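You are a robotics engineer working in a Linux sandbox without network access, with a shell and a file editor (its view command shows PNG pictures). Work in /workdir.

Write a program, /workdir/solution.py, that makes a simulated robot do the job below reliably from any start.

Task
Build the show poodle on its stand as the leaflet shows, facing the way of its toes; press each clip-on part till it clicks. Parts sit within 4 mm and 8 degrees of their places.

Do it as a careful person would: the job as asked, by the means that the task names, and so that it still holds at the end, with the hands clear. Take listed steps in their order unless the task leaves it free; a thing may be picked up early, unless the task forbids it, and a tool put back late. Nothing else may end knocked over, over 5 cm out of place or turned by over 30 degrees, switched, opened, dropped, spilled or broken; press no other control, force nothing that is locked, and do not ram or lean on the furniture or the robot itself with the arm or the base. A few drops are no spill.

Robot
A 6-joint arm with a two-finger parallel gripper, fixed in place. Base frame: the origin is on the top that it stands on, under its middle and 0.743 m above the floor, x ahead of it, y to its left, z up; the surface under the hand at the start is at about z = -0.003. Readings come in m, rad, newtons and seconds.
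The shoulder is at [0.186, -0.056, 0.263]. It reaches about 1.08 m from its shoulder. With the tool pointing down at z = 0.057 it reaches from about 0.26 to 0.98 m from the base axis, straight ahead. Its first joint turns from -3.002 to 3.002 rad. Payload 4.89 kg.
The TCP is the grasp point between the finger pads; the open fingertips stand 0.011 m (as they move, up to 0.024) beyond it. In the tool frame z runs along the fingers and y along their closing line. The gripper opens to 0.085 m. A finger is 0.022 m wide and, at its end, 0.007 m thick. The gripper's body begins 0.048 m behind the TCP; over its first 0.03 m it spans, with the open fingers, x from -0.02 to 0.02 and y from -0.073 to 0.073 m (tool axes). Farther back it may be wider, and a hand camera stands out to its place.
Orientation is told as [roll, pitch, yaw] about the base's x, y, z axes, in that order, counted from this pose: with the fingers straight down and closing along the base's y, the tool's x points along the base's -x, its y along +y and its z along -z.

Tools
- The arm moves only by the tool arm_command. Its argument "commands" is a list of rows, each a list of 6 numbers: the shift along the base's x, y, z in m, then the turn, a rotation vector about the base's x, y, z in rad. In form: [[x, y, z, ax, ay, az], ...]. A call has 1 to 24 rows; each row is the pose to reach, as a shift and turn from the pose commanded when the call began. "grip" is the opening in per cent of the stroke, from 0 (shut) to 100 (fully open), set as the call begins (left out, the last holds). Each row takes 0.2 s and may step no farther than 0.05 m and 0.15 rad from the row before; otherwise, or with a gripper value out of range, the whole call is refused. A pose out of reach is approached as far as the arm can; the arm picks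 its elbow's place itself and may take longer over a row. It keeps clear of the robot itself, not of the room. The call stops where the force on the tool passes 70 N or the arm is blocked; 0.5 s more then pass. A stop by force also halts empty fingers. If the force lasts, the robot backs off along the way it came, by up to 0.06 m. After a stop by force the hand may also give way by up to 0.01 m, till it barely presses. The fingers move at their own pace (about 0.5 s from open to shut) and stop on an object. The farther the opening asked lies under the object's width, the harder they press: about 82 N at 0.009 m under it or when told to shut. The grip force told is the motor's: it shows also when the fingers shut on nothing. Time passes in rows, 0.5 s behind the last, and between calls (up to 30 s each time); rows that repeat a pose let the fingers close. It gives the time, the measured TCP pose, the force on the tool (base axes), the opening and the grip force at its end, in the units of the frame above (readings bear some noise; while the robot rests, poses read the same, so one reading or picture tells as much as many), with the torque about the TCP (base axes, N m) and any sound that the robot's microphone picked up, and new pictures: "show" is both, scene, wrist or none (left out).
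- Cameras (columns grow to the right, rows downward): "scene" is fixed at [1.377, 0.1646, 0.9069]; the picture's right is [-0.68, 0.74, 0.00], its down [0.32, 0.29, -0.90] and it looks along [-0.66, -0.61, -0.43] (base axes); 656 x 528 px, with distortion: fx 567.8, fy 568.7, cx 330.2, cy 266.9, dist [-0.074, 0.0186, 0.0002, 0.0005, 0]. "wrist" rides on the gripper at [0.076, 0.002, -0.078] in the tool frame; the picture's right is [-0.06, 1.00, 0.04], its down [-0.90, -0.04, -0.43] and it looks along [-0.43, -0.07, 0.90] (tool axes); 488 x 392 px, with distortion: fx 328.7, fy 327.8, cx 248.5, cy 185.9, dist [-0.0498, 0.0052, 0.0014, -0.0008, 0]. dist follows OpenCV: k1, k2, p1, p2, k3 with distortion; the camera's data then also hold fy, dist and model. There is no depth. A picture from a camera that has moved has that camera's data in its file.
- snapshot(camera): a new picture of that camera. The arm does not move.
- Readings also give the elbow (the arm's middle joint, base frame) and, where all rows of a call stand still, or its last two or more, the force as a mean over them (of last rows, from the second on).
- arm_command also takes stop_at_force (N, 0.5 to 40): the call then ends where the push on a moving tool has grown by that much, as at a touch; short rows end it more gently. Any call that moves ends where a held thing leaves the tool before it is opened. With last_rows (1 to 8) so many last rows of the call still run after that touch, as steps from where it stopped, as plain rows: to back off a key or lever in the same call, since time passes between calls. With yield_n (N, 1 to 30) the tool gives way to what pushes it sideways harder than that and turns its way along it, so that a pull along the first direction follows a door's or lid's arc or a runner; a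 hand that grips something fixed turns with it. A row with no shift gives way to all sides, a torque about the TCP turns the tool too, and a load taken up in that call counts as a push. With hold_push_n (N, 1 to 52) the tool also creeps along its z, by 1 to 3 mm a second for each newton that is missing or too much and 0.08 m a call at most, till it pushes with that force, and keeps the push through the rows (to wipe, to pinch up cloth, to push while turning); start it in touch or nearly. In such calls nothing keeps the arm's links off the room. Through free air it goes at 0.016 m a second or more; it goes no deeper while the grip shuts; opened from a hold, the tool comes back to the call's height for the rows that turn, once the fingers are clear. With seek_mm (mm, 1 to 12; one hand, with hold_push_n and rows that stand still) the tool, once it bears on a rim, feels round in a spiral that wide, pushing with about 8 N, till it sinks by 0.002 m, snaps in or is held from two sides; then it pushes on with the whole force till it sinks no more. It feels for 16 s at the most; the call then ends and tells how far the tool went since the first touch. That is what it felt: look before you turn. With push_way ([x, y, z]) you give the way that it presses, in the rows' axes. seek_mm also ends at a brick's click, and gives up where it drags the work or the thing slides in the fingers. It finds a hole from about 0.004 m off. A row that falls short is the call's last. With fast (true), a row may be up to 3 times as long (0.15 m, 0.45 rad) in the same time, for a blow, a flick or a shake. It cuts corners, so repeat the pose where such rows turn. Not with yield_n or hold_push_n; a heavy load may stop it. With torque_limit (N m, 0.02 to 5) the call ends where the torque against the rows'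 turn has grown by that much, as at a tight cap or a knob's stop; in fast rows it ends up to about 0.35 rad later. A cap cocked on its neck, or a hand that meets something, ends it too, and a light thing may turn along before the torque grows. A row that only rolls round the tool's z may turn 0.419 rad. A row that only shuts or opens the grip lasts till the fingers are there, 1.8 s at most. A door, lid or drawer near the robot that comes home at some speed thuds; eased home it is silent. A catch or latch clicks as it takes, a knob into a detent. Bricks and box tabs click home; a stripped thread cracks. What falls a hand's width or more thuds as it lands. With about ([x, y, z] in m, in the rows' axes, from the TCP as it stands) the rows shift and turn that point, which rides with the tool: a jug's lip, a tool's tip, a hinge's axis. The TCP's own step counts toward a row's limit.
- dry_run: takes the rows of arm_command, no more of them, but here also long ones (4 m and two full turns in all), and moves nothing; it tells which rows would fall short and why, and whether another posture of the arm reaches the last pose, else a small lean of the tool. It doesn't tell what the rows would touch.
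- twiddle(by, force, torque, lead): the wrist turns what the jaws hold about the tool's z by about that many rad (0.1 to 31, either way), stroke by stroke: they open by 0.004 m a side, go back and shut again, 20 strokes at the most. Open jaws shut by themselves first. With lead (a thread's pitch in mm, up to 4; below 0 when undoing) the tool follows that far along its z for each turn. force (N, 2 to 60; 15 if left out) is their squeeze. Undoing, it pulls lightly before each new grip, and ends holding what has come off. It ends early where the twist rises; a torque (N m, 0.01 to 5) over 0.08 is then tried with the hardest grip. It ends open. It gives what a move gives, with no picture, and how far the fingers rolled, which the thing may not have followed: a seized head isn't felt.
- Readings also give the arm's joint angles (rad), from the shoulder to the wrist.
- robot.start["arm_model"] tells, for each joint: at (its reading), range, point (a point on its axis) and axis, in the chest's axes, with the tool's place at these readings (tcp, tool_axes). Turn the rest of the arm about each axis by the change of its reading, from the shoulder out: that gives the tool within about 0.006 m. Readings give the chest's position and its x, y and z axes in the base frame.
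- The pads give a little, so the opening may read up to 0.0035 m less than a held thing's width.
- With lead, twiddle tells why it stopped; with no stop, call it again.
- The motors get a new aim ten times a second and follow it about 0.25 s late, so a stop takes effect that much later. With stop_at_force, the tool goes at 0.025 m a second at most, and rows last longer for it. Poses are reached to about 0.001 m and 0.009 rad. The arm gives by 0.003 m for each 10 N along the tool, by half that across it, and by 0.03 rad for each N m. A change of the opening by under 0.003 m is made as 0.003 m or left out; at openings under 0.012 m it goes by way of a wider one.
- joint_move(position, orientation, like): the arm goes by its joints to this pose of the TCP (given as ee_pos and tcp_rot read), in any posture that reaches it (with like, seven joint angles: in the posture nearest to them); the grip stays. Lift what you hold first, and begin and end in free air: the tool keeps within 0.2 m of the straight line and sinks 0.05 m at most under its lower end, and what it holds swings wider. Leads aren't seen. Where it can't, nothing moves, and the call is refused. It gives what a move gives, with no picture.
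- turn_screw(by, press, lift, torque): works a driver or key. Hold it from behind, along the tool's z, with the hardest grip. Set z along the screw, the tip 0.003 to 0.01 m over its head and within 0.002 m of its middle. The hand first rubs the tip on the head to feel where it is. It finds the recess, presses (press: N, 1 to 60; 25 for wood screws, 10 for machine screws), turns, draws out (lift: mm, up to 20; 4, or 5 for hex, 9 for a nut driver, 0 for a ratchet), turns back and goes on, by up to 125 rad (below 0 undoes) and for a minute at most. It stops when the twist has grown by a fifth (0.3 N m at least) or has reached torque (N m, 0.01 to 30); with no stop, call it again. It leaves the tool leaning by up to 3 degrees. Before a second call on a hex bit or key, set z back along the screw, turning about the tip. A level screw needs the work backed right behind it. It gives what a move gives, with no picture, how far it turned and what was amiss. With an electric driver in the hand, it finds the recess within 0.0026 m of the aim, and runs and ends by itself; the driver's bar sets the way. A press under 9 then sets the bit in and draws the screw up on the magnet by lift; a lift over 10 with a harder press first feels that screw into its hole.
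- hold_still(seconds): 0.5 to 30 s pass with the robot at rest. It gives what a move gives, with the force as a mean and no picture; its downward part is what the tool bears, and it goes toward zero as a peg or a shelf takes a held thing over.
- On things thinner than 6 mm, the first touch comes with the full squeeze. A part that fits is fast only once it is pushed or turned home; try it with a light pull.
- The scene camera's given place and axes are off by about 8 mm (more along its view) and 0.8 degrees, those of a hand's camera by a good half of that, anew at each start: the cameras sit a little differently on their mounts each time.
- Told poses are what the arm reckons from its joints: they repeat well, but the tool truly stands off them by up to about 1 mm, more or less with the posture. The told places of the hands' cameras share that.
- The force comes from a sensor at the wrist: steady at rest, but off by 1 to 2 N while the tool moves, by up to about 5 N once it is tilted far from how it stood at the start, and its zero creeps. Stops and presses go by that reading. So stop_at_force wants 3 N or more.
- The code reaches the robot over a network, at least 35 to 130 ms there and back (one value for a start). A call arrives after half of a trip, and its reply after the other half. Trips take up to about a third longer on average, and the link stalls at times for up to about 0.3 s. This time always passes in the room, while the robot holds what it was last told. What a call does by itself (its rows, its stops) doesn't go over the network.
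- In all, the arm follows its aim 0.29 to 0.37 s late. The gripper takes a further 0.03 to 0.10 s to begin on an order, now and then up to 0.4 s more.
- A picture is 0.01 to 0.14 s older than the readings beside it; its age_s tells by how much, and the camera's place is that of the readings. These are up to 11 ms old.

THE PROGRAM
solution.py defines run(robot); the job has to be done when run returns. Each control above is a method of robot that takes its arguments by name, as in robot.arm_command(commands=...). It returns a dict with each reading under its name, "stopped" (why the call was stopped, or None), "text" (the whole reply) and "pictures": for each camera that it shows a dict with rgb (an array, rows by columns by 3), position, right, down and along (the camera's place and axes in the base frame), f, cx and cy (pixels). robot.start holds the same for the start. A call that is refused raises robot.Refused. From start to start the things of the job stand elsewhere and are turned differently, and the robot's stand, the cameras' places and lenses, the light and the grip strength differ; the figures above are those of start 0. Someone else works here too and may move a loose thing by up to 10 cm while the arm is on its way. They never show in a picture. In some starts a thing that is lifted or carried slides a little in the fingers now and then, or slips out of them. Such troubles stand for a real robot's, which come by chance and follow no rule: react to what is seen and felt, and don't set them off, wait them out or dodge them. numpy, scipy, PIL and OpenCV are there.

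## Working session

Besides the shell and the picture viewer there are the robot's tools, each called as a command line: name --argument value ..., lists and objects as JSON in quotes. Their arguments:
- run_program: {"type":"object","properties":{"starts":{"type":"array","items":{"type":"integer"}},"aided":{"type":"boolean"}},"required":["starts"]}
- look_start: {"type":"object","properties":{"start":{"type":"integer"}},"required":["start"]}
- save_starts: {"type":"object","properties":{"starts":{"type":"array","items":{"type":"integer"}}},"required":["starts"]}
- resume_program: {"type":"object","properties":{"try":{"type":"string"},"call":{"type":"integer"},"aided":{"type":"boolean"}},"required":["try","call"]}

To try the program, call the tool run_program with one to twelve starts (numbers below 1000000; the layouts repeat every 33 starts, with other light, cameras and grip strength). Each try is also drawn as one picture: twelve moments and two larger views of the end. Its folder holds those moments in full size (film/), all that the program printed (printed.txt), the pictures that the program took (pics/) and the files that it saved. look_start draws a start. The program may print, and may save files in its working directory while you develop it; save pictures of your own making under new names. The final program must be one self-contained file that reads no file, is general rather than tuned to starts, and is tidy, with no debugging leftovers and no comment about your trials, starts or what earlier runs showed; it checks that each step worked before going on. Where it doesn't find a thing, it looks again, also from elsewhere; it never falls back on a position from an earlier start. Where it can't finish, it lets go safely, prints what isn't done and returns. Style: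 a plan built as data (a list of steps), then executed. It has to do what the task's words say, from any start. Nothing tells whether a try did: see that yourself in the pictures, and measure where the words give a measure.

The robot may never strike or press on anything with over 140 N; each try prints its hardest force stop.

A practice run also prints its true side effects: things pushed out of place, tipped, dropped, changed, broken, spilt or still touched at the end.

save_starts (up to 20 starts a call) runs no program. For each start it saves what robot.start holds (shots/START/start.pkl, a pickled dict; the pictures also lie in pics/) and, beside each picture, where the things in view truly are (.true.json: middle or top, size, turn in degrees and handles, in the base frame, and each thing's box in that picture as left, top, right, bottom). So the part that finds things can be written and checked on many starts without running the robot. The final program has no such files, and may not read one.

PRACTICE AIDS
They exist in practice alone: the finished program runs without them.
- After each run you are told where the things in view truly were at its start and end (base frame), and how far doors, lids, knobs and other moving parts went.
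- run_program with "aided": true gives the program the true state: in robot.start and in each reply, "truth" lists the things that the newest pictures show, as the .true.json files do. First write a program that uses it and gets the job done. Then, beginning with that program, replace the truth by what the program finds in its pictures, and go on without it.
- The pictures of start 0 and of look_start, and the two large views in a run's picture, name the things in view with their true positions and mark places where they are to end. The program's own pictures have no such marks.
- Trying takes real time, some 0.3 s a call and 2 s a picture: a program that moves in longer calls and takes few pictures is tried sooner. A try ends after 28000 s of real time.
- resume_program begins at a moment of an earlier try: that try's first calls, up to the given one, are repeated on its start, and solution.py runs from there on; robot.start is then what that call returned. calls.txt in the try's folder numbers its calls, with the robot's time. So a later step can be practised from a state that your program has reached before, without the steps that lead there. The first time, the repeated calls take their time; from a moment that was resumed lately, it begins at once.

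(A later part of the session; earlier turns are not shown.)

```bash
cd /workdir && wc -l src/*.py && cat src/60_build.py
```

```text
   100 src/00_head.py
    46 src/10_solids.py
   160 src/15_parts.py
   234 src/20_vision.py
    55 src/30_mats.py
   221 src/32_find.py
    77 src/40_kin.py
    40 src/42_hand.py
   117 src/44_room.py
   243 src/46_arm.py
   240 src/50_survey.py
   469 src/60_build.py
  2002 total
# ----------------------------------------------------------------------------------- building

# A step puts a part on `seat` (mm, in the frame of the part `carrier`). It meets its pin `entry` mm
# above the seat, and is clear of everything `clear` mm above it.
Step = namedtuple("Step", "kind carrier seat entry clear")

PLAN = [
    *[Step(CUFF, STAND, (x, y, 32.5), 49.5, 49.5) for x, y in FEET],
    *[Step(HIND_LEG, STAND, (x, y, 60.5), 21.5, 21.5) for x, y in FEET[:2]],
    *[Step(FORELEG, STAND, (x, y, 60.5), 21.5, 21.5) for x, y in FEET[2:]],
    Step(BODY, STAND, (0, 0, 122.5), 12.5, 12.5),
    Step(NECK, BODY, (58, 0, 57.5), 58, 58),
    Step(MANE, BODY, (58, 0, 57.5), 42, 58),
    Step(COLLAR, BODY, (58, 0, 79.5), 20, 36),
    Step(HEAD, BODY, (58, 0, 99.5), 16, 16),
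    *[Step(EAR, HEAD, (0, y, 2.6), 18, 40) for y in (36, -36)],
    Step(TOPKNOT, HEAD, (0, 0, 39.8), 12.2, 12.2),
    Step(TAIL, BODY, (-68, 0, 57.5), 13, 13),
    Step(POMPOM, TAIL, (0, 0, 36), 11, 11),
]
CARRIERS = {step.carrier for step in PLAN}

Grasp = namedtuple("Grasp", "merit tool width opening stages")  # stages: how often the part must be put down first
MAX_SLANT = np.radians(33)  # between the fingers and a part's axis, for fitting it
CLIP_FORCE, SEAT_FORCE = 58.0, 7.0
MAX_SLIP = 4.5 * MM  # a part that has slid farther in the fingers is put down and taken anew


def jaw_frames(thing):
    """Tool axes for taking the thing, each with the point to take it at and a handicap."""
    kind, axis = thing.kind, thing.axis
    point = thing.world(kind.grip * EZ)
    if kind.jaws:
        lines = [(thing.pose.R @ turn(roll * EX) @ heading(np.radians(jaw)), point, 6 * abs(roll))
                 for jaw in kind.jaws for roll in (0, 0.25, -0.25, 0.5, -0.5)]
    elif abs(axis[2]) > 0.8:
        lines = [(line, point + kind.aside * np.cross(line, axis), 0)
                 for line in (thing.pose.R @ heading(angle) for angle in np.arange(24) * np.pi / 12)]
    else:
        level = unit(np.cross(axis, EZ))
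        lines = [(side * turn(roll * axis) @ level, point + offset * MM * axis, 5 * abs(roll) + 0.3 * abs(offset))
                 for side in (1, -1) for roll in (0, 0.2, -0.2, 0.4, -0.4) for offset in (0, 6, -6)]
        lines += [(side * axis, thing.centre + offset * MM * level, 2 + 0.3 * abs(offset))
                  for side in (1, -1) for offset in (0, 3.5, -3.5, 7, -7)]
    for line, place, handicap in lines:
        down = -axis if axis[2] > 0.8 else unit(line * line[2] - EZ)
        for pitch in np.radians([0, 12, -12, 20, -20, 25, -25, 31, -31, 38, -38, 46, -46, 60, -60]):
            z = turn(pitch * line) @ unit(down - line * (down @ line))
            yield np.c_[np.cross(line, z), line, z], place, handicap


def grasps(thing, arm):
    """Ways to take the thing, the best first: with room round the fingers, and fit to set it upright."""
    obstacles, cloud, found = arm.room.obstacles(thing), thing.cloud, []
    for R, point, handicap in jaw_frames(thing):
        slant = angle_between(R[:, 2], -thing.axis)
        for depth in MM * np.array([9, 6, 3.5, 1.5]):
            width = np.ptp(pinched((cloud - point) @ R, depth))
            tool = Pose(point + R[:, 2] * (depth - tip_reach(min(width, STROKE))), R)
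            if width > STROKE - 0.005 or arm.linkage.joints(tool) is None:
                break
            lift = max(1.2 * MM - obstacles.above(tool, width, obstacles.floor)[0], 0) / max(-R[2, 2], 0.1)
            if lift > 3 * MM:
                continue
            tool, depth = backed_off(tool, lift), depth - lift
            pads, rest = obstacles.above(thing.pose.inverse() @ tool, width + 0.01, lambda points: 0)
            can_stand = pads > 0.5 * MM and rest > 4 * MM
            stages = 0 if slant < MAX_SLANT and can_stand else 1 if can_stand else 2
            merit = (-handicap - 5 * stages - 3 * min(slant, MAX_SLANT) - 1.5 * min(slant, 1.4) ** 2
                     - 8 * max(slant - 2, 0) - 1.5 * angle_between(R[:, 2], -EZ) ** 2
                     - 0.1 * (9 - depth / MM) - 0.4 * max(3.5 - depth / MM, 0) - 0.15 * arm.effort(tool))
            found.append(Grasp(merit, tool, width, None, stages))
    rated = []
    for grasp in sorted(found, key=lambda grasp: -grasp.merit):
        if len(rated) > 40 and grasp.merit + 8 < max(other.merit for other in rated) - 3:
            break
        shut = obstacles.to_hand(grasp.tool, grasp.width)
        if shut < -4 * MM:
            continue
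        back = backed_off(grasp.tool, 0.025)
        spare, opening = max((min(arm.clearance(grasp.tool, gap, obstacles), obstacles.to_hand(back, gap),
                                  obstacles.to_points(grasp.tool, gap, cloud), shut, 4 * MM), gap)
                             for gap in np.minimum(grasp.width + MM * np.array([16, 10, 6]), STROKE))
        if spare > -4 * MM:
            rated.append(grasp._replace(opening=opening, merit=grasp.merit + 2 * spare / MM + 4 * min(spare / MM, 0)))
    return sorted(rated, key=lambda grasp: -grasp.merit)


def shoves(thing, arm):
    """Ways to push a hemmed-in thing into the open with the shut fingers: (first tool pose, shift)."""
    obstacles, cloud = arm.room.obstacles(thing), thing.cloud
    leans = [np.zeros(3)] + [lean * heading(angle) for lean in (0.3, 0.6, 0.9) for angle in np.arange(8) * np.pi / 4]
    for least, shift in itertools.product((0, -2 * MM), arm.room.escapes(thing)):
        way = unit(shift)
        behind = np.r_[thing.centre[:2], cloud[:, 2].min()] + way * (((cloud - thing.centre) @ way).min() - 0.015)
        places = [behind + aside * MM * np.cross(EZ, way) + share * np.ptp(cloud[:, 2]) * EZ
                  for aside in (0, 7, -7) for share in (0.3, 0.65)]
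        for place, lean, yaw in itertools.product(places, leans, bearing(way) + np.arange(4) * np.pi / 2):
            tool = backed_off(Pose(place, turn(lean) @ turn(yaw * EZ) @ TOOL_DOWN), tip_reach(0))
            if all(arm.clearance(tool.shifted(share * shift), 0, obstacles) > least for share in (0, 0.6, 1.1)):
                yield tool, shift + 0.005 * way
                break


def backed_off(tool, distance):
    return tool.shifted(-distance * tool.R[:, 2])


def skew(thing, pose):
    """The angle by which a part is off a pose; a round part may be turned any way about its axis."""
    return length(rotvec_of(thing.pose.R @ pose.R.T)) if thing.kind.jaws else angle_between(thing.axis, pose.R[:, 2])


class Builder:
    """Carries out the steps."""

    def __init__(self, robot):
        self.room = Room()
        self.arm = Arm(robot, self.room)
        self.lookout = Lookout(self.arm, self.room)
        self.failed_grasps, self.unclicked = [], []

    def carry_out(self, step):
        """Takes a part, stands it up if need be, fits it and checks it; tries again where that goes wrong."""
        arm, reason = self.arm, "it could not be brought to its place"
        for _ in range(15):
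            clicks = arm.clicks
            try:
                try:
                    if arm.load:
                        self.set_down()
                    self.pick(step, *self.choose(step.kind))
                    thing = self.fit(step)
                except Dropped as dropped:
                    reason, thing = dropped, dropped.thing
                    arm.grip(arm.gap + 0.03)
                    arm.follow([backed_off(arm.pose, 0.05)], 0.01)
                if thing and self.confirm(step, thing, clicks):
                    return
            except Trouble as trouble:
                reason = trouble
        raise Trouble(f"{step.kind.name}: {reason}")

    def choose(self, kind):
        """A loose part of this kind, freshly measured, with its pictures."""
        for _ in range(6):
            self.lookout.find_missing(kind)
            parts = [thing for thing in self.room.loose if thing.kind is kind]
            if not parts:
                break
            thing = min(parts, key=self.awkwardness)
            views = self.lookout.measure(thing)
            if views:
                return thing, views
        raise Lost(f"no {kind.name} was found")

    def awkwardness(self, thing):
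        space = self.room.obstacles(thing).tree.query(thing.cloud)[0].min()
        return length(thing.centre) - 10 * min(space, 0.03) - (thing.axis[2] > 0.9) - 10 * thing.centre[2]

    def best_grasps(self, step, thing):
        """The grasps in order of merit; those that failed before, or do not allow the fit, drop back."""
        options = [grasp._replace(merit=grasp.merit - 10 * sum(
            length(tool.p - grasp.tool.p) < 5 * MM and np.abs(np.diag(tool.R.T @ grasp.tool.R)).min() > 0.96
            for tool in self.failed_grasps)) for grasp in grasps(thing, self.arm)[:150]]
        while options:
            options.sort(key=lambda grasp: grasp.merit)
            grasp = options.pop()
            if not grasp.stages and not self.seatings(step, thing.at(grasp.tool.inverse() @ thing.pose), grasp.width, 12):
                options.append(grasp._replace(merit=grasp.merit - 5, stages=1))
            else:
                yield grasp

    def shove(self, thing):
        """Pushes a hemmed-in part into the open; tells whether there was a way to."""
        arm = self.arm
        for tool, shift in itertools.islice(shoves(thing, arm), 10):
            if arm.travel(backed_off(tool, 0.035), 0):
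                reached = arm.feel_to(tool, 0.004, 4)
                if reached:
                    arm.follow([tool.shifted(shift)], 0.004, stop_at_force=3)
                arm.shift(-0.04 * tool.R[:, 2])
                if reached:
                    self.room.lose(thing)
                    return True
        return False

    def pick(self, step, thing, views):
        arm = self.arm
        for grasp in itertools.islice(self.best_grasps(step, thing), 60):
            rise = max(-grasp.tool.inverse()(thing.cloud)[:, 2].min() + tip_reach(grasp.opening), 0)
            ready = backed_off(grasp.tool, min(rise, 0.045) + 0.012)
            if arm.travel(ready, grasp.opening):
                break
        else:
            self.shove(thing)
            raise Trouble("there is no way to take it")
        if grasp.merit < -17 and self.shove(thing):
            raise Trouble("it lay too close to something")
        view, seen, others = arm.picture(), thing.at(thing.pose), self.room.besides(thing)
        adjust([seen], views + [view], ties(2 * MM, 0.03), others, (4, 2.5, 2))
        if agreement(seen, [view], others) < 0.45:
            raise Trouble("it has moved")
        goal = grasp.tool.shifted(seen.centre - thing.centre)
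        thing.pose = seen.pose
        if not self.close_on(thing, grasp, goal):
            self.failed_grasps.append(goal)
            arm.grip(grasp.opening)
            arm.follow([ready], 0.01)
            raise Trouble("the fingers did not get hold of it")
        self.room.loose.remove(thing)
        arm.load = thing.at(arm.pose.inverse() @ thing.pose)
        arm.load.nudge(-EY * np.mean(pinched(arm.load.cloud, tip_reach(arm.gap))))
        arm.follow([arm.pose.shifted(0.016 * EZ)], 0.006)
        arm.follow(arm.linkage.sweep(arm.joints, arm.raised(arm.pose, arm.pose.p[2] + 0.02)), 0.015)
        self.check_load()

    def check_load(self, rise=0.0):
        """Measures the held part and gives the picture; if it has slid, the hand rises and the try is given up."""
        view = self.arm.picture()
        if self.lookout.measure_load(view) > MAX_SLIP:
            self.arm.shift(rise * EZ)
            raise Trouble("it slid in the fingers")
        return view

    def close_on(self, thing, grasp, goal):
        """Brings the open fingers round the part and shuts them; tells whether they hold it."""
        arm = self.arm
        if not (arm.feel_to(goal, 0.004, 6) and arm.settle(goal, 0.8 * MM)):
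            return False
        arm.grip(grasp.width - 0.011)
        if thing.kind.soft and arm.reading["grasp_force"] < 9:
            arm.grip(grasp.width - 0.0145)
        return -4 < (grasp.width - arm.gap) / MM < (14 if thing.kind.soft else 6) and arm.reading["grasp_force"] > 5

    def let_go(self, opening):
        """Opens the fingers and draws the hand back from the part; gives the part."""
        arm = self.arm
        thing, arm.load = arm.load.at(arm.held.pose), None
        arm.grip(opening)
        arm.follow([backed_off(arm.pose, 0.048)], 0.01)
        return thing

    def placings(self, load, gap, poses, rise):
        """Those of a held part's poses that leave room for the hand: (pose, opening), the best first."""
        arm, obstacles, rated = self.arm, self.room.obstacles(), []
        opening = min(max(gap, np.ptp(pinched(load.cloud, tip_reach(gap)))) + 0.01, STROKE)
        for pose in poses:
            tool = pose @ load.pose.inverse()
            effort = max(arm.effort(tool), arm.effort(tool.shifted(rise * EZ)), arm.effort(backed_off(tool, 0.05)))
            spare = min(obstacles.to_hand(tool, gap), 8 * MM) if effort < np.inf else 0
            for at in (tool, tool.shifted(rise * EZ), backed_off(tool, 0.03)):
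                if spare > 0:
                    spare = min(spare, arm.clearance(at, opening, obstacles))
            if spare > 0:
                rated.append((spare / MM - 0.4 * effort, pose, opening))
        return [entry[1:] for entry in best_first(rated)]

    def seatings(self, step, load, gap, turns):
        yaws = [0] if step.kind.jaws else np.arange(turns) * 2 * np.pi / turns
        seat = self.room.seat(step) @ Pose(R=np.eye(3) if step.kind.jaws else turn(-EZ * bearing(load.pose.R[1])))
        return self.placings(load, gap, [seat @ Pose(R=turn(yaw * EZ)) for yaw in yaws], step.clear * MM * load.scale + 0.015)

    def resting_poses(self, lean, drop):
        """Free places for the held part with its axis at this lean, `drop` over the ground: (pose, opening)."""
        arm, load = self.arm, self.arm.load
        level = unit(np.cross(load.axis, EY)) if abs(load.axis[1]) < 0.7 else EZ
        up = np.cos(lean) * load.axis - np.sin(lean) * level * np.sign(level[2])
        rest = load.at(Pose(R=swing(up, EZ) @ load.pose.R))
        rest.nudge(-np.r_[rest.centre[:2], rest.cloud[:, 2].min() - drop])
        for spot in self.room.free_spots(length(rest.cloud[:, :2]).max(), arm.pose.p, arm.linkage.base):
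            poses = [Pose(spot, turn(yaw * EZ)) @ rest.pose for yaw in np.arange(16) * np.pi / 8]
            yield from self.placings(load, arm.gap, poses, 0.025)[:8 if lean or load.kind.jaws else 3]

    def resting_places(self):
        """Where to put the held part down: as upright as the grasp allows, and where it can be taken well again."""
        load = self.arm.load
        leans = (0, 20, 40, 55, 65, 75, 85, 100, 120, 150, 180) if load.kind in (TOPKNOT, POMPOM) else load.kind.leans
        for drop in (0, 0.004, 0.012):
            awkward = []
            for lean in np.radians(leans):
                for pose, opening in itertools.islice(self.resting_poses(lean, drop), 10):
                    if any(grasp.stages <= (lean > 0) for grasp in grasps(load.at(pose), self.arm)[:1]):
                        yield pose, opening
                    else:
                        awkward.append((pose, opening))
            yield from awkward

    def set_down(self):
        """Puts the held part on a free spot."""
        arm = self.arm
        for pose, opening in itertools.islice(self.resting_places(), 15):
            above = pose.shifted(0.025 * EZ) @ arm.load.pose.inverse()
            if arm.travel(above):
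                slip = self.lookout.measure_load(arm.picture())
                if MAX_SLIP < slip < np.inf:
                    raise Trouble("it slid in the fingers")
                tool = self.tool_for(pose) if pose.R[2, 2] > 0.99 else pose @ arm.load.pose.inverse()
                if arm.feel_to(tool.shifted(4 * MM * EZ), 0.004, 5) or slip == np.inf:
                    arm.follow([tool.shifted(-1.5 * MM * EZ)], 0.001, stop_at_force=3)
                    self.room.loose.append(self.let_go(opening))
                    return
                arm.follow([above], 0.01)
        raise Trouble("there is no place to put it down")

    def tool_for(self, seat):
        """The tool pose that brings the held part to the seat; a round part keeps its turn."""
        held = self.arm.held
        R = seat.R if held.kind.jaws else swing(held.axis, seat.R[:, 2]) @ held.pose.R
        return Pose(seat.p, R) @ self.arm.load.pose.inverse()

    def fit(self, step):
        """Sets the held part on its pin, pushes it home and gives it; None if this grasp does not allow that."""
        arm = self.arm
        if angle_between(arm.load.axis, -EZ) > MAX_SLANT + 0.1:
            return None
        clear = step.clear * MM * self.room.scale + 0.015
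        for pose, opening in self.seatings(step, arm.load, arm.gap, 36)[:8]:
            if arm.travel(pose.shifted(clear * EZ) @ arm.load.pose.inverse()):
                break
        else:
            return None
        for _ in range(3):
            home = self.align(step)
            idle = arm.force
            if self.thread(step, home, idle):
                arm.push(idle, CLIP_FORCE if step.kind.clips else SEAT_FORCE, home.p[2] - 0.007)
                arm.ease(idle)
                return self.let_go(opening)
            arm.follow([arm.pose.shifted((home.p[2] + clear - arm.pose.p[2]) * EZ)], 0.005)
        raise Trouble("it would not go onto its pin")

    def align(self, step):
        """Brings the held part's bore just over its pin, by sight; gives the tool's pose for the seated part."""
        arm, entry = self.arm, step.entry * MM * self.room.scale
        for height in (entry + 0.005, entry + 0.003):
            view = self.check_load(0.04)
            if not self.lookout.measure_model([view], [arm.held]):
                arm.shift(0.04 * EZ)
                self.lookout.find_model()
                raise Trouble("the stand has moved")
            home = self.tool_for(self.room.seat(step))
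            arm.settle(home.shifted(height * EZ), 0.5 * MM)
        return home

    def thread(self, step, home, idle):
        """Slides the held part down its pin, feeling for the bore if need be; tells whether it is on the pin."""
        arm, entry = self.arm, step.entry * MM * self.room.scale
        if not arm.feel_to(home.shifted((entry - 0.006) * EZ), 0.0015, 6) and arm.pose.p[2] - home.p[2] > entry - 0.0035:
            arm.rest(4, hold_push_n=8, seek_mm=4, push_way=[0, 0, -1])
        for tries_left in (2, 1, 0):
            arm.ease(idle)
            above = arm.pose.p[2] - home.p[2]
            if above < 0.007:
                return True
            if tries_left:
                arm.follow([arm.pose.shifted((0.002 - above) * EZ)], 0.003, stop_at_force=12)
        self.check_load(entry + 0.03)
        return above < entry - 0.003

    def confirm(self, step, thing, clicks):
        """Looks whether the part that left the hand sits in its place, and presses it if it has not clicked."""
        room = self.room
        room.loose.append(thing)
        for presses_left in (2, 1, 0):
            if length((thing.pose.p - room.seat(step).p)[:2]) > 0.015 or not self.lookout.measure_seated(thing, step):
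                room.lose(thing)
                return False
            seat = room.seat(step)
            off = thing.pose.p - seat.p
            if self.arm.clicks > clicks if step.kind.clips else length(off) < 0.003 and skew(thing, seat) < 0.1:
                break
            if not step.kind.clips or length(off[:2]) > 0.004 or angle_between(thing.axis, EZ) > 0.15:
                return False
            if presses_left:
                self.press_on(thing)
        else:
            self.unclicked.append(step.kind.name)
        yaw = bearing(thing.pose.R[:, 0]) if step.kind.jaws else 0
        thing.pose = Pose(thing.pose.p, turn(yaw * EZ)) if step.kind in CARRIERS else seat
        room.loose.remove(thing)
        room.built.append(thing)
        return True

    def come_down(self, place, yaws, gap, obstacles):
        """Lowers the open fingers round a place of the model, tips level with it; gives the idle force, or None."""
        arm = self.arm
        tools = [place @ Pose(tip_reach(0) * EZ, turn(yaw * EZ) @ TOOL_DOWN) for yaw in yaws]
        rated = [(min(arm.clearance(tool, gap, obstacles), 0.01), tool) for tool in tools]
        for _, tool in best_first((spare - MM * arm.effort(tool), tool) for spare, tool in rated if spare > -MM):
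            if arm.travel(tool.shifted(0.05 * EZ), gap):
                idle = arm.force
                arm.settle(tool.shifted(0.03 * EZ), 0.5 * MM)
                if arm.feel_to(tool, 0.004, 6):
                    return idle
                arm.shift(0.04 * EZ)
        return None

    def press_on(self, thing):
        """Presses on a seated part with the fingertips, shut round any pin on its top; tells whether it clicked."""
        arm, clicks = self.arm, self.arm.clicks
        top = Pose(thing.world((thing.pieces[0].points[:, 2].max() + 3 * MM) * EZ))
        idle = self.come_down(top, np.arange(16) * np.pi / 8, 0.016, self.room.obstacles(thing))
        if idle is not None:
            arm.grip(0)
            arm.push(idle, CLIP_FORCE, arm.pose.p[2] - 0.012)
            arm.ease(idle)
            arm.grip(0.016)
            arm.shift(0.04 * EZ)
        return arm.clicks > clicks

    def straighten_head(self):
        """Turns the head the way of the toes, by closing the fingers on its muzzle where that belongs."""
        arm, room = self.arm, self.room
        head = room.head[0]
        muzzle = Pose(head.pose.p, room.built[0].pose.R) @ Pose(np.array([46, 0, 10]) * MM * room.scale)
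        width = 0.022 * room.scale
        gap = min(width + 0.016 + 2.6 * abs(head.local(muzzle.p)[1]), STROKE)
        if self.come_down(muzzle, (0, np.pi), gap, room.obstacles()) is not None:
            arm.grip(width - 0.002)
            arm.grip(width + 0.016)
            arm.shift(0.06 * EZ)

    def inspect(self):
        """Looks the finished model over and straightens its head; gives what is still amiss."""
        room = self.room
        stand = room.built[0]
        for tries_left in (2, 1, 0):
            views = self.arm.look(stand.world(0.16 * EZ), 0.3, 4, (0.6, 0.9, 1.15), subject=stand)
            if not self.lookout.measure_model(views):
                self.lookout.find_model()
            elif tries_left and angle_between(room.head[0].pose.R[:, 0], stand.pose.R[:, 0]) > np.radians(2.5):
                self.straighten_head()
            else:
                break
        places, amiss = {STAND: stand}, [f"the {name} did not click" for name in self.unclicked]
        for step, thing in zip(PLAN, room.built[1:]):
            place = places[step.kind] = thing.at(Pose(places[step.carrier].world(np.array(step.seat) * MM), stand.pose.R))
            adjust([thing], views, ties(2 * MM, 0.02), room.built)
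            gain = agreement(thing, views, room.built) - agreement(place, views, room.besides(thing))
            if gain > 0.2 and (length(thing.centre - place.centre) > 4 * MM or skew(thing, place.pose) > np.radians(8)):
                amiss.append(f"the {step.kind.name} is out of place")
        return amiss

    def withdraw(self):
        """Puts down what the hand holds and takes the hand clear of the bench."""
        arm = self.arm
        with suppress(Trouble):
            if arm.load:
                self.set_down()
        with suppress(Trouble):
            if arm.load:
                arm.follow([arm.pose.shifted(-arm.pose.p[2] * EZ)], 0.005, stop_at_force=5)
                self.let_go(arm.gap + 0.02)
            arm.rise(Lookout.HEIGHT + 0.08)


def run(robot):
    builder, steps = Builder(robot), list(PLAN)
    try:
        builder.lookout.survey([step.kind for step in steps])
        while steps:
            builder.carry_out(steps[0])
            steps.pop(0)
        amiss = builder.inspect()
    except (Trouble, Lost) as trouble:
        amiss = [str(trouble), "still to be fitted: " + (", ".join(step.kind.name for step in steps) or "nothing")]
    builder.withdraw()
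    print("Not done: " + "; ".join(amiss) if amiss else "The poodle is built, and every clip-on part has clicked.")
```

```bash
cd /workdir && cat src/00_head.py src/10_solids.py src/15_parts.py src/40_kin.py src/42_hand.py
```

```text
"""Builds the show poodle on its stand, as its leaflet shows.

The hand camera surveys the bench and is calibrated on what it sees. Parts are found by fitting
the outlines of their shapes to the pictures. A part that lies is first stood up on a free spot;
then it is taken from above, measured in the hand, set on its pin and pressed home.
"""
import itertools
from collections import namedtuple
from contextlib import suppress
from functools import cached_property

import cv2
import numpy as np
from scipy import ndimage
from scipy.spatial import ConvexHull, cKDTree
from scipy.spatial.transform import Rotation

MM = 0.001
EX, EY, EZ = np.eye(3)
TOOL_DOWN = np.diag([-1.0, 1.0, -1.0])


class Trouble(Exception):
    """Something did not work out; it may be tried again."""


class Lost(Exception):
    """Something that the job needs is nowhere to be seen."""


def best_first(entries):
    """Tuples that begin with a score, sorted."""
    return sorted(entries, key=lambda entry: -entry[0])


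# ---------------------------------------------------------------------------------- geometry

def unit(v):
    v = np.asarray(v, float)
    return v / np.maximum(length(v), 1e-12)[..., None]


def length(v):
    return np.sqrt(np.einsum("...i,...i", v, v))


def turn(rotvec):
    return Rotation.from_rotvec(rotvec).as_matrix()


def rotvec_of(matrix):
    return Rotation.from_matrix(matrix).as_rotvec()


def heading(angle):
    return np.array([np.cos(angle), np.sin(angle), 0.0])


def bearing(v):
    return float(np.arctan2(v[1], v[0]))


def angle_between(a, b):
    return float(np.arccos(np.clip(unit(a) @ unit(b), -1, 1)))


def swing(a, b):
    """The shortest rotation that takes direction a to direction b."""
    axis = np.cross(a, b)
    if length(axis) < 1e-9:
        axis = np.cross(a, EX if abs(unit(a)[0]) < 0.9 else EY)
    return turn(unit(axis) * angle_between(a, b))


class Pose:
    """A rigid transform."""

    def __init__(self, p=(0, 0, 0), R=None):
        self.p = np.array(p, float)
        self.R = np.eye(3) if R is None else np.array(R, float)

    def __matmul__(self, other):
        return Pose(self.p + self.R @ other.p, self.R @ other.R)

    def __call__(self, points):
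        return np.asarray(points) @ self.R.T + self.p

    def inverse(self):
        return Pose(-self.R.T @ self.p, self.R.T)

    def shifted(self, shift):
        return Pose(self.p + shift, self.R)

    def matches(self, other):
        return length(self.p - other.p) < 1e-5 and np.abs(self.R - other.R).max() < 1e-5

    def towards(self, other, share):
        return Pose(self.p + share * (other.p - self.p), turn(share * rotvec_of(other.R @ self.R.T)) @ self.R)


# ------------------------------------------------------------------------------------ shapes

class Piece:
    """A convex piece of a shape, given in mm. With `facing` it is the flat mouth of a bore."""

    def __init__(self, points, colour, facing=None):
        self.points = np.asarray(points, float) * MM
        self.colour = colour
        self.facing = facing
        self.centre = (self.points.min(0) + self.points.max(0)) / 2
        self.radius = length(self.points - self.centre).max()

    @cached_property
    def planes(self):
        return np.unique(ConvexHull(self.points).equations.round(6), axis=0)


def lathe(profile, colour, at=(0, 0, 0), axis=EZ, facing=None, sides=32):
    """A turned piece from its (height, radius) pairs."""
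    angles = np.arange(sides) * 2 * np.pi / sides
    rings = [np.c_[r * np.cos(angles), r * np.sin(angles), np.full(sides, z)] for z, r in profile]
    return Piece(np.vstack(rings) @ swing(EZ, axis).T + at, colour, facing)


def ball(radius, half_height, middle, colour, low=-np.inf, high=np.inf, at=(0, 0, 0), rings=11):
    """A spheroid round height `middle`, cut off at the heights `low` and `high`."""
    ends = np.arcsin(np.clip((np.array([low, high]) - middle) / half_height, -0.999, 0.999))
    return lathe([(middle + half_height * np.sin(a), radius * np.cos(a)) for a in np.linspace(*ends, rings)], colour, at)


def pin(radius, low, high, colour="steel", at=(0, 0, 0)):
    return lathe([(low, radius), (high - radius, radius), (high, radius / 2)], colour, at, sides=16)


def mouth(radius, height, side):
    return lathe([(height, radius)], "bore", facing=side * EZ)


def block(xs, ys, zs, colour):
    return Piece(list(itertools.product(xs, ys, zs)), colour)


def joined(pieces):
    return Piece(np.vstack([piece.points for piece in pieces]) / MM, pieces[0].colour)


class Kind:
    """A sort of part: upright, its axis is z and its underside lies at z = 0.

    grip: height (mm) at which it is taken; aside: how far (mm) off the pads' middle; leans: angles
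    (degrees) of its axis in its ways of resting; jaws: closing directions (degrees), where it is not
    round; clips: whether it clicks; reversible: whether it is alike at both ends.
    """

    def __init__(self, name, pieces, grip=0, leans=(0,), aside=0, jaws=None, clips=False, reversible=False):
        self.name, self.pieces, self.grip, self.aside = name, pieces, grip * MM, aside * MM
        self.leans, self.jaws, self.clips, self.reversible = leans, jaws, clips, reversible
        self.colour = pieces[0].colour
        self.soft = self.colour == "yellow"
        self.bead = self.soft and not reversible  # its outline hardly tells where its bore is
        self.points = np.vstack([piece.points for piece in pieces])
        self.centre = (self.points.min(0) + self.points.max(0)) / 2
        self.radius = length(self.points - self.centre).max()

    @cached_property
    def cloud(self):
        """Points all over the surface, a few mm apart."""
        points, spacing = [], max(2.5 * MM, self.radius / 30)
        for piece in self.pieces:
            if piece.facing is None:
                for a, b, c in piece.points[ConvexHull(piece.points).simplices]:
                    shares = np.linspace(0, 1, int(max(length(b - a), length(c - a), length(c - b)) * 1.5 / spacing) + 2)
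                    u, v = (grid.reshape(-1, 1) for grid in np.meshgrid(shares, shares))
                    points.append(a + u * (b - a) + u * v * (c - b))
        points = np.vstack(points)
        return points[np.unique((points / spacing).round(), axis=0, return_index=True)[1]]


def stand_pieces():
    pieces = [joined([lathe([(3.2, 15), (15, 15)], "plate", (x, y, 0)) for x in (-89.6, 89.6) for y in (-39.7, 39.7)])]
    for x, y in FEET:
        pieces += [lathe([(15, 12), (19.6, 13.8), (30, 9.8), (32.5, 9)], "pink", (x, y, 0)), pin(3, 32.5, 82, at=(x, y, 0))]
        pieces += [ball(5.35, 5.35, 19.3, "pink", at=(x + ahead, y + aside, 0), rings=7)
                   for ahead, aside in ((15.6, 0), (12.8, 7), (12.8, -7))]
    return pieces


def body_pieces():
    sections = [(-83.5, 7, 6, 38), (-80, 15, 13, 37.5), (-72, 24, 19.5, 36.5), (-58, 27.5, 22.5, 36), (-40, 26, 21, 37.2),
                (-20, 22.5, 18.4, 39), (0, 24.2, 21.4, 36.5), (20, 27, 24.6, 34.3), (40, 28.6, 25, 34.6),
                (58, 28.5, 25, 35), (72, 24.3, 22, 36), (80, 17.6, 16.5, 36.4), (85.3, 9.5, 7, 37)]
    angles = np.arange(32) * np.pi / 16
    rings = [np.c_[np.full(32, x), wide * np.cos(angles), z + high * np.sin(angles)] for x, wide, high, z in sections]
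    return ([Piece(np.vstack(rings[a:b + 1]), "pink") for a, b in ((6, 12), (5, 6), (4, 5), (0, 4))]
            + [lathe([(0, 10.8), (30, 10.8)], "pink", (x, y, 0)) for x, y in FEET]
            + [lathe([(45, 16), (57.5, 16)], "pink", (58, 0, 0)), pin(4, 57.5, 115.5, "post", (58, 0, 0)),
               lathe([(45, 8.7), (57.5, 8.7)], "pink", (-68, 0, 0)), pin(2.6, 57.5, 70.5, "post", (-68, 0, 0))])


def head_pieces():
    return [lathe([(0, 14.4), (8.7, 21), (20, 23), (32, 20.2), (39.8, 13.2)], "pink"),
            lathe([(10, 13.4), (52.2, 8.55)], "pink", (0, 0, 15.4), EX), block((-5, 5), (-41, 41), (0, 2.6), "pink"),
            pin(2.6, 39.8, 52), pin(2.6, 2.6, 20.6, at=(0, 36, 0)), pin(2.6, 2.6, 20.6, at=(0, -36, 0)),
            ball(4, 4, 18.4, "steel", at=(53.2, 0, 0), rings=7)]


def leg_pieces(thigh):
    return [lathe(thigh, "pink"), lathe([(0, 8.6), thigh[0]], "pink"), pin(3.6, 62, 74.4, "pink"), mouth(3.4, 0, -1)]


def ring_pieces(outside, bore, height):
    return [outside, mouth(bore, height, 1), mouth(bore, 0, -1)]


FEET = ((-55, 18), (-55, -18), (55, 18), (55, -18))
STAND = Kind("stand", stand_pieces(), jaws=())
CUFF = Kind("ankle cuff", ring_pieces(ball(16.9, 18.3, 14, "yellow", 0, 28), 3.3, 28), 14, (0, 90), reversible=True)
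HIND_LEG = Kind("hind leg", leg_pieces([(27.2, 8.6), (43.5, 15.25), (54.2, 16.6), (62.2, 13.9)]), 50, (0, 82), clips=True)
FORELEG = Kind("foreleg", leg_pieces([(26.4, 8.6), (58.2, 11), (62.1, 10.6)]), 50, (0, 88), clips=True)
BODY = Kind("body", body_pieces(), 36, jaws=(90, -90))
NECK = Kind("neck", ring_pieces(lathe([(0, 11), (42, 11)], "pink"), 4.35, 42), 25, (0, 90), reversible=True)
MANE = Kind("mane ring", ring_pieces(ball(29.15, 16.75, 11, "yellow", 0, 22), 11.5, 22), 11, reversible=True)
COLLAR = Kind("collar", ring_pieces(lathe([(0, 16.55), (11, 16.55)], "red"), 11.5, 11), 7, (0, 90), reversible=True)
HEAD = Kind("head", head_pieces(), 20, jaws=(63, -63, 117, -117), clips=True)
EAR = Kind("ear", [ball(12.1, 21.9, 16.4, "yellow", 0), mouth(3, 0, -1)], 18, (0, 88), aside=4, clips=True)
TOPKNOT = Kind("topknot", [ball(21.4, 16.1, 12, "yellow", 0), mouth(3, 0, -1)], 12, (0, 180), clips=True)
TAIL = Kind("tail", [lathe([(0, 7.05), (19.7, 6.6), (36, 5.1)], "pink"), pin(2.6, 36, 47), mouth(3, 0, -1)], 21, (0, 91),
            clips=True)
POMPOM = Kind("pompom", [ball(14.6, 14.2, 10.65, "yellow", 0), mouth(3, 0, -1)], 10.65, (0, 180), clips=True)


class Thing:
    """A part of some kind, at a pose and in the kit's size."""

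    def __init__(self, kind, pose, scale=1.0):
        self.kind, self.pose, self.scale = kind, pose, scale
        self.pieces = kind.pieces

    def at(self, pose):
        return Thing(self.kind, pose, self.scale)

    def world(self, points):
        return self.pose(np.asarray(points) * self.scale)

    def local(self, points):
        return self.pose.inverse()(points) / self.scale

    @property
    def centre(self):
        return self.world(self.kind.centre)

    @property
    def axis(self):
        return self.pose.R[:, 2]

    @property
    def cloud(self):
        return self.world(self.kind.cloud)

    def nudge(self, shift, rotvec=(0, 0, 0), growth=0.0):
        centre, R = self.centre + shift, turn(rotvec) @ self.pose.R
        self.scale += growth
        self.pose = Pose(centre - R @ self.kind.centre * self.scale, R)

    def squash(self, way, width):
        """Flattens the outline along `way`, as fingers that are `width` apart do to a soft part."""
        way = self.pose.R.T @ way
        share = np.clip(1 - width / (np.ptp(self.kind.points @ way) * self.scale), 0, 0.12)
        self.pieces = [Piece((piece.points - share * np.outer((piece.points - self.kind.centre) @ way, way)) / MM,
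                             piece.colour, piece.facing) for piece in self.kind.pieces]

    def shows_in(self, view):
        return bool(view.holds(view.project(self.world(self.kind.points[::8]))).any())

    def overlaps(self, other, eye):
        a, b = self.centre - eye, other.centre - eye
        return angle_between(a, b) < 1.2 * (self.kind.radius / length(a) + other.kind.radius / length(b))

    def contains(self, points, margin=0.0):
        local = self.local(points)
        inside = np.zeros(len(local), bool)
        for piece in self.pieces:
            near = length(local - piece.centre) < piece.radius + margin
            if piece.facing is None and near.any():
                inside[near] |= (local[near] @ piece.planes[:, :3].T + piece.planes[:, 3]).max(1) < margin
        return inside


class Group(Thing):
    """Several things as one, in the frame of the first."""

    def __init__(self, members):
        first = members[0]
        pieces = [Piece(first.local(thing.world(piece.points)) / MM, piece.colour)
                  for thing in members for piece in thing.pieces if piece.facing is None]
        super().__init__(Kind("group", pieces), first.pose, first.scale)
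        self.members = members

    def take_along(self):
        """Moves the members to where the group now is."""
        before = self.members[0].pose
        change = Pose(self.pose.p, turn(rotvec_of(self.pose.R @ before.R.T))) @ Pose(-before.p)
        for thing in self.members:
            thing.pose = change @ thing.pose


# ----------------------------------------------------------------------------------- the arm

class Linkage:
    """The arm's geometry, in the posture with the elbow up and the wrist outward."""

    UPPER, FORE, SIDE, WRIST, TOOL = 0.425, 0.392, 0.134, 0.100, 0.242
    GIRTH = 0.153  # the wrist stays this far from the shoulder and its column

    def __init__(self, start):
        model = start["arm_model"]
        self.base = np.add(start["chest position"], model["point"][0])
        self.limits = np.delete(np.array(model["range"], float), 2, 0)
        self.limits[2, 0] = 0.19
        self.limits[4] = 0.24, np.pi - 0.24

    def joints(self, pose, margin=0.06):
        """The joint angles that give this tool pose and stay `margin` within their limits, or None."""
        x, _, z = pose.R.T
        centre = pose.p - self.TOOL * z - self.base
        if length(centre[:2]) < self.SIDE + 0.02:
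            return None
        pan = bearing(centre) - np.arcsin(self.SIDE / length(centre[:2]))
        out, side = heading(pan), heading(pan + np.pi / 2)
        pitch = np.arctan2(z @ out, z[2]) % (2 * np.pi) - np.pi / 2
        link = np.sin(pitch) * out + np.cos(pitch) * EZ
        far, high = (centre - self.WRIST * link) @ out, centre[2] - self.WRIST * link[2]
        cosine = (far ** 2 + high ** 2 - self.UPPER ** 2 - self.FORE ** 2) / (2 * self.UPPER * self.FORE)
        if abs(cosine) >= 1 or np.hypot(far, max(high, 0)) < self.GIRTH + 0.3 * margin:
            return None
        elbow = np.arccos(cosine)
        lift = np.arctan2(far, high) - np.arctan2(self.FORE * np.sin(elbow), self.UPPER + self.FORE * cosine)
        angles = np.array([pan, lift, elbow, lift + elbow + np.pi / 2 - pitch, np.arccos(np.clip(z @ side, -1, 1)),
                           np.arctan2(pose.R[:, 1] @ link, -x @ link)])
        return angles if np.minimum(angles - self.limits[:, 0], self.limits[:, 1] - angles).min() > margin else None

    def chain(self, angles):
        """The tool pose at these angles, and the links as (end, end, radius)."""
        pan, lift, elbow, bend, cant, roll = angles
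        out, side = heading(pan), heading(pan + np.pi / 2)
        upper, fore, link, drop = (np.sin(a) * out + np.cos(a) * EZ for a in
                                   (lift, lift + elbow, lift + elbow + np.pi / 2 - bend, lift + elbow + np.pi - bend))
        knee = self.base + self.UPPER * upper
        wrist = knee + self.FORE * fore
        centre = wrist + self.SIDE * side + self.WRIST * link
        z = np.sin(cant) * drop + np.cos(cant) * side
        x = -np.cos(roll) * link - np.sin(roll) * np.cross(z, link)
        links = [(self.base + 0.138 * side, knee + 0.138 * side, 0.052), (knee + 0.138 * side, knee, 0.058),
                 (knee, wrist, 0.044), (wrist - 0.02 * side, wrist + self.SIDE * side, 0.045),
                 (centre - 0.125 * link, centre, 0.045), (centre - 0.025 * z, centre + 0.11 * z, 0.045)]
        return Pose(centre + self.TOOL * z, np.c_[x, np.cross(z, x), z]), links

    def sweep(self, first, last):
        """Tool poses from one set of joint angles to another."""
        count = int(np.ceil(max(np.abs((last - first) * [22, 20, 14, 8, 8, 7.5]).max(), 1)))
        return [self.chain(first + (last - first) * (k + 1) / count)[0] for k in range(count)]


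def rows_through(start, poses, step, spin=0.14):
    """Poses from `start` through `poses`, at most `step` and `spin` apart."""
    path = []
    for pose in poses:
        count = int(np.ceil(max(length(pose.p - start.p) / step, length(rotvec_of(pose.R @ start.R.T)) / spin, 1)))
        path += [start.towards(pose, (k + 1) / count) for k in range(count)]
        start = pose
    return path


def as_commands(start, poses):
    """Rows for these poses; their turns count on past half a circle."""
    rows, before = [], np.zeros(3)
    for pose in poses:
        short = rotvec_of(pose.R @ start.R.T)
        before = min(short, short - 2 * np.pi * unit(short), key=lambda rotvec: length(rotvec - before))
        rows.append(np.r_[pose.p - start.p, before].tolist())
    return rows


STROKE = 0.085


def tip_reach(gap):
    """How far the fingertips stand beyond the TCP at this opening."""
    return np.sqrt(0.0567 ** 2 - (gap / 2 - 0.0055) ** 2) - 0.032


def hand_boxes(gap):
    """The hand as boxes (low and high corner, tool frame), to be mirrored in y; the pad comes first."""
    y, tip = gap / 2 / MM, tip_reach(gap) / MM
    return MM * np.array([
        [(-11, y, tip - 14), (11, y + 8, tip)],
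        [(-11, y, tip - 38), (11, y + 14, tip - 14)],
        [(-19, y - 2, tip - 55), (19, y + 29, tip - 36)],
        [(-20, 0.6 * y, -48), (20, 70, tip - 55)],
        [(-20, -70, -95), (20, 70, -48)],
        [(-52, -40, -145), (40, 40, -82)],
        [(30, -28, -135), (100, 28, -76)],
        [(-54, -45, -270), (54, 45, -115)]])


def to_forearm(tool, links):
    """The spare room between the wide open hand and the arm's own forearm."""
    points = tool.inverse()(np.vstack([np.linspace(first, last, 20) for first, last, _ in links[2:4]]))
    return length(np.maximum(np.abs(points + 0.055 * EZ) - (0.02, 0.073, 0.04), 0)).min() - 0.056


def pinched(points, tip):
    """Where the pads, which reach to `tip`, meet these points (tool frame) along the closing line."""
    between = points[(np.abs(points[:, 0]) < 0.011) & (np.abs(points[:, 2] - tip + 0.018) < 0.019), 1]
    return between.min(initial=0), between.max(initial=0)


def fingers(tool, gap):
    """The fingers as a thing that blocks the hand camera's sight."""
    boxes = hand_boxes(gap)[:3] / MM + [[-1], [1]]
    return Thing(Kind("fingers", [block(*(box * [1, side, 1]).T, "steel") for box in boxes for side in (1, -1)]), tool)
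```

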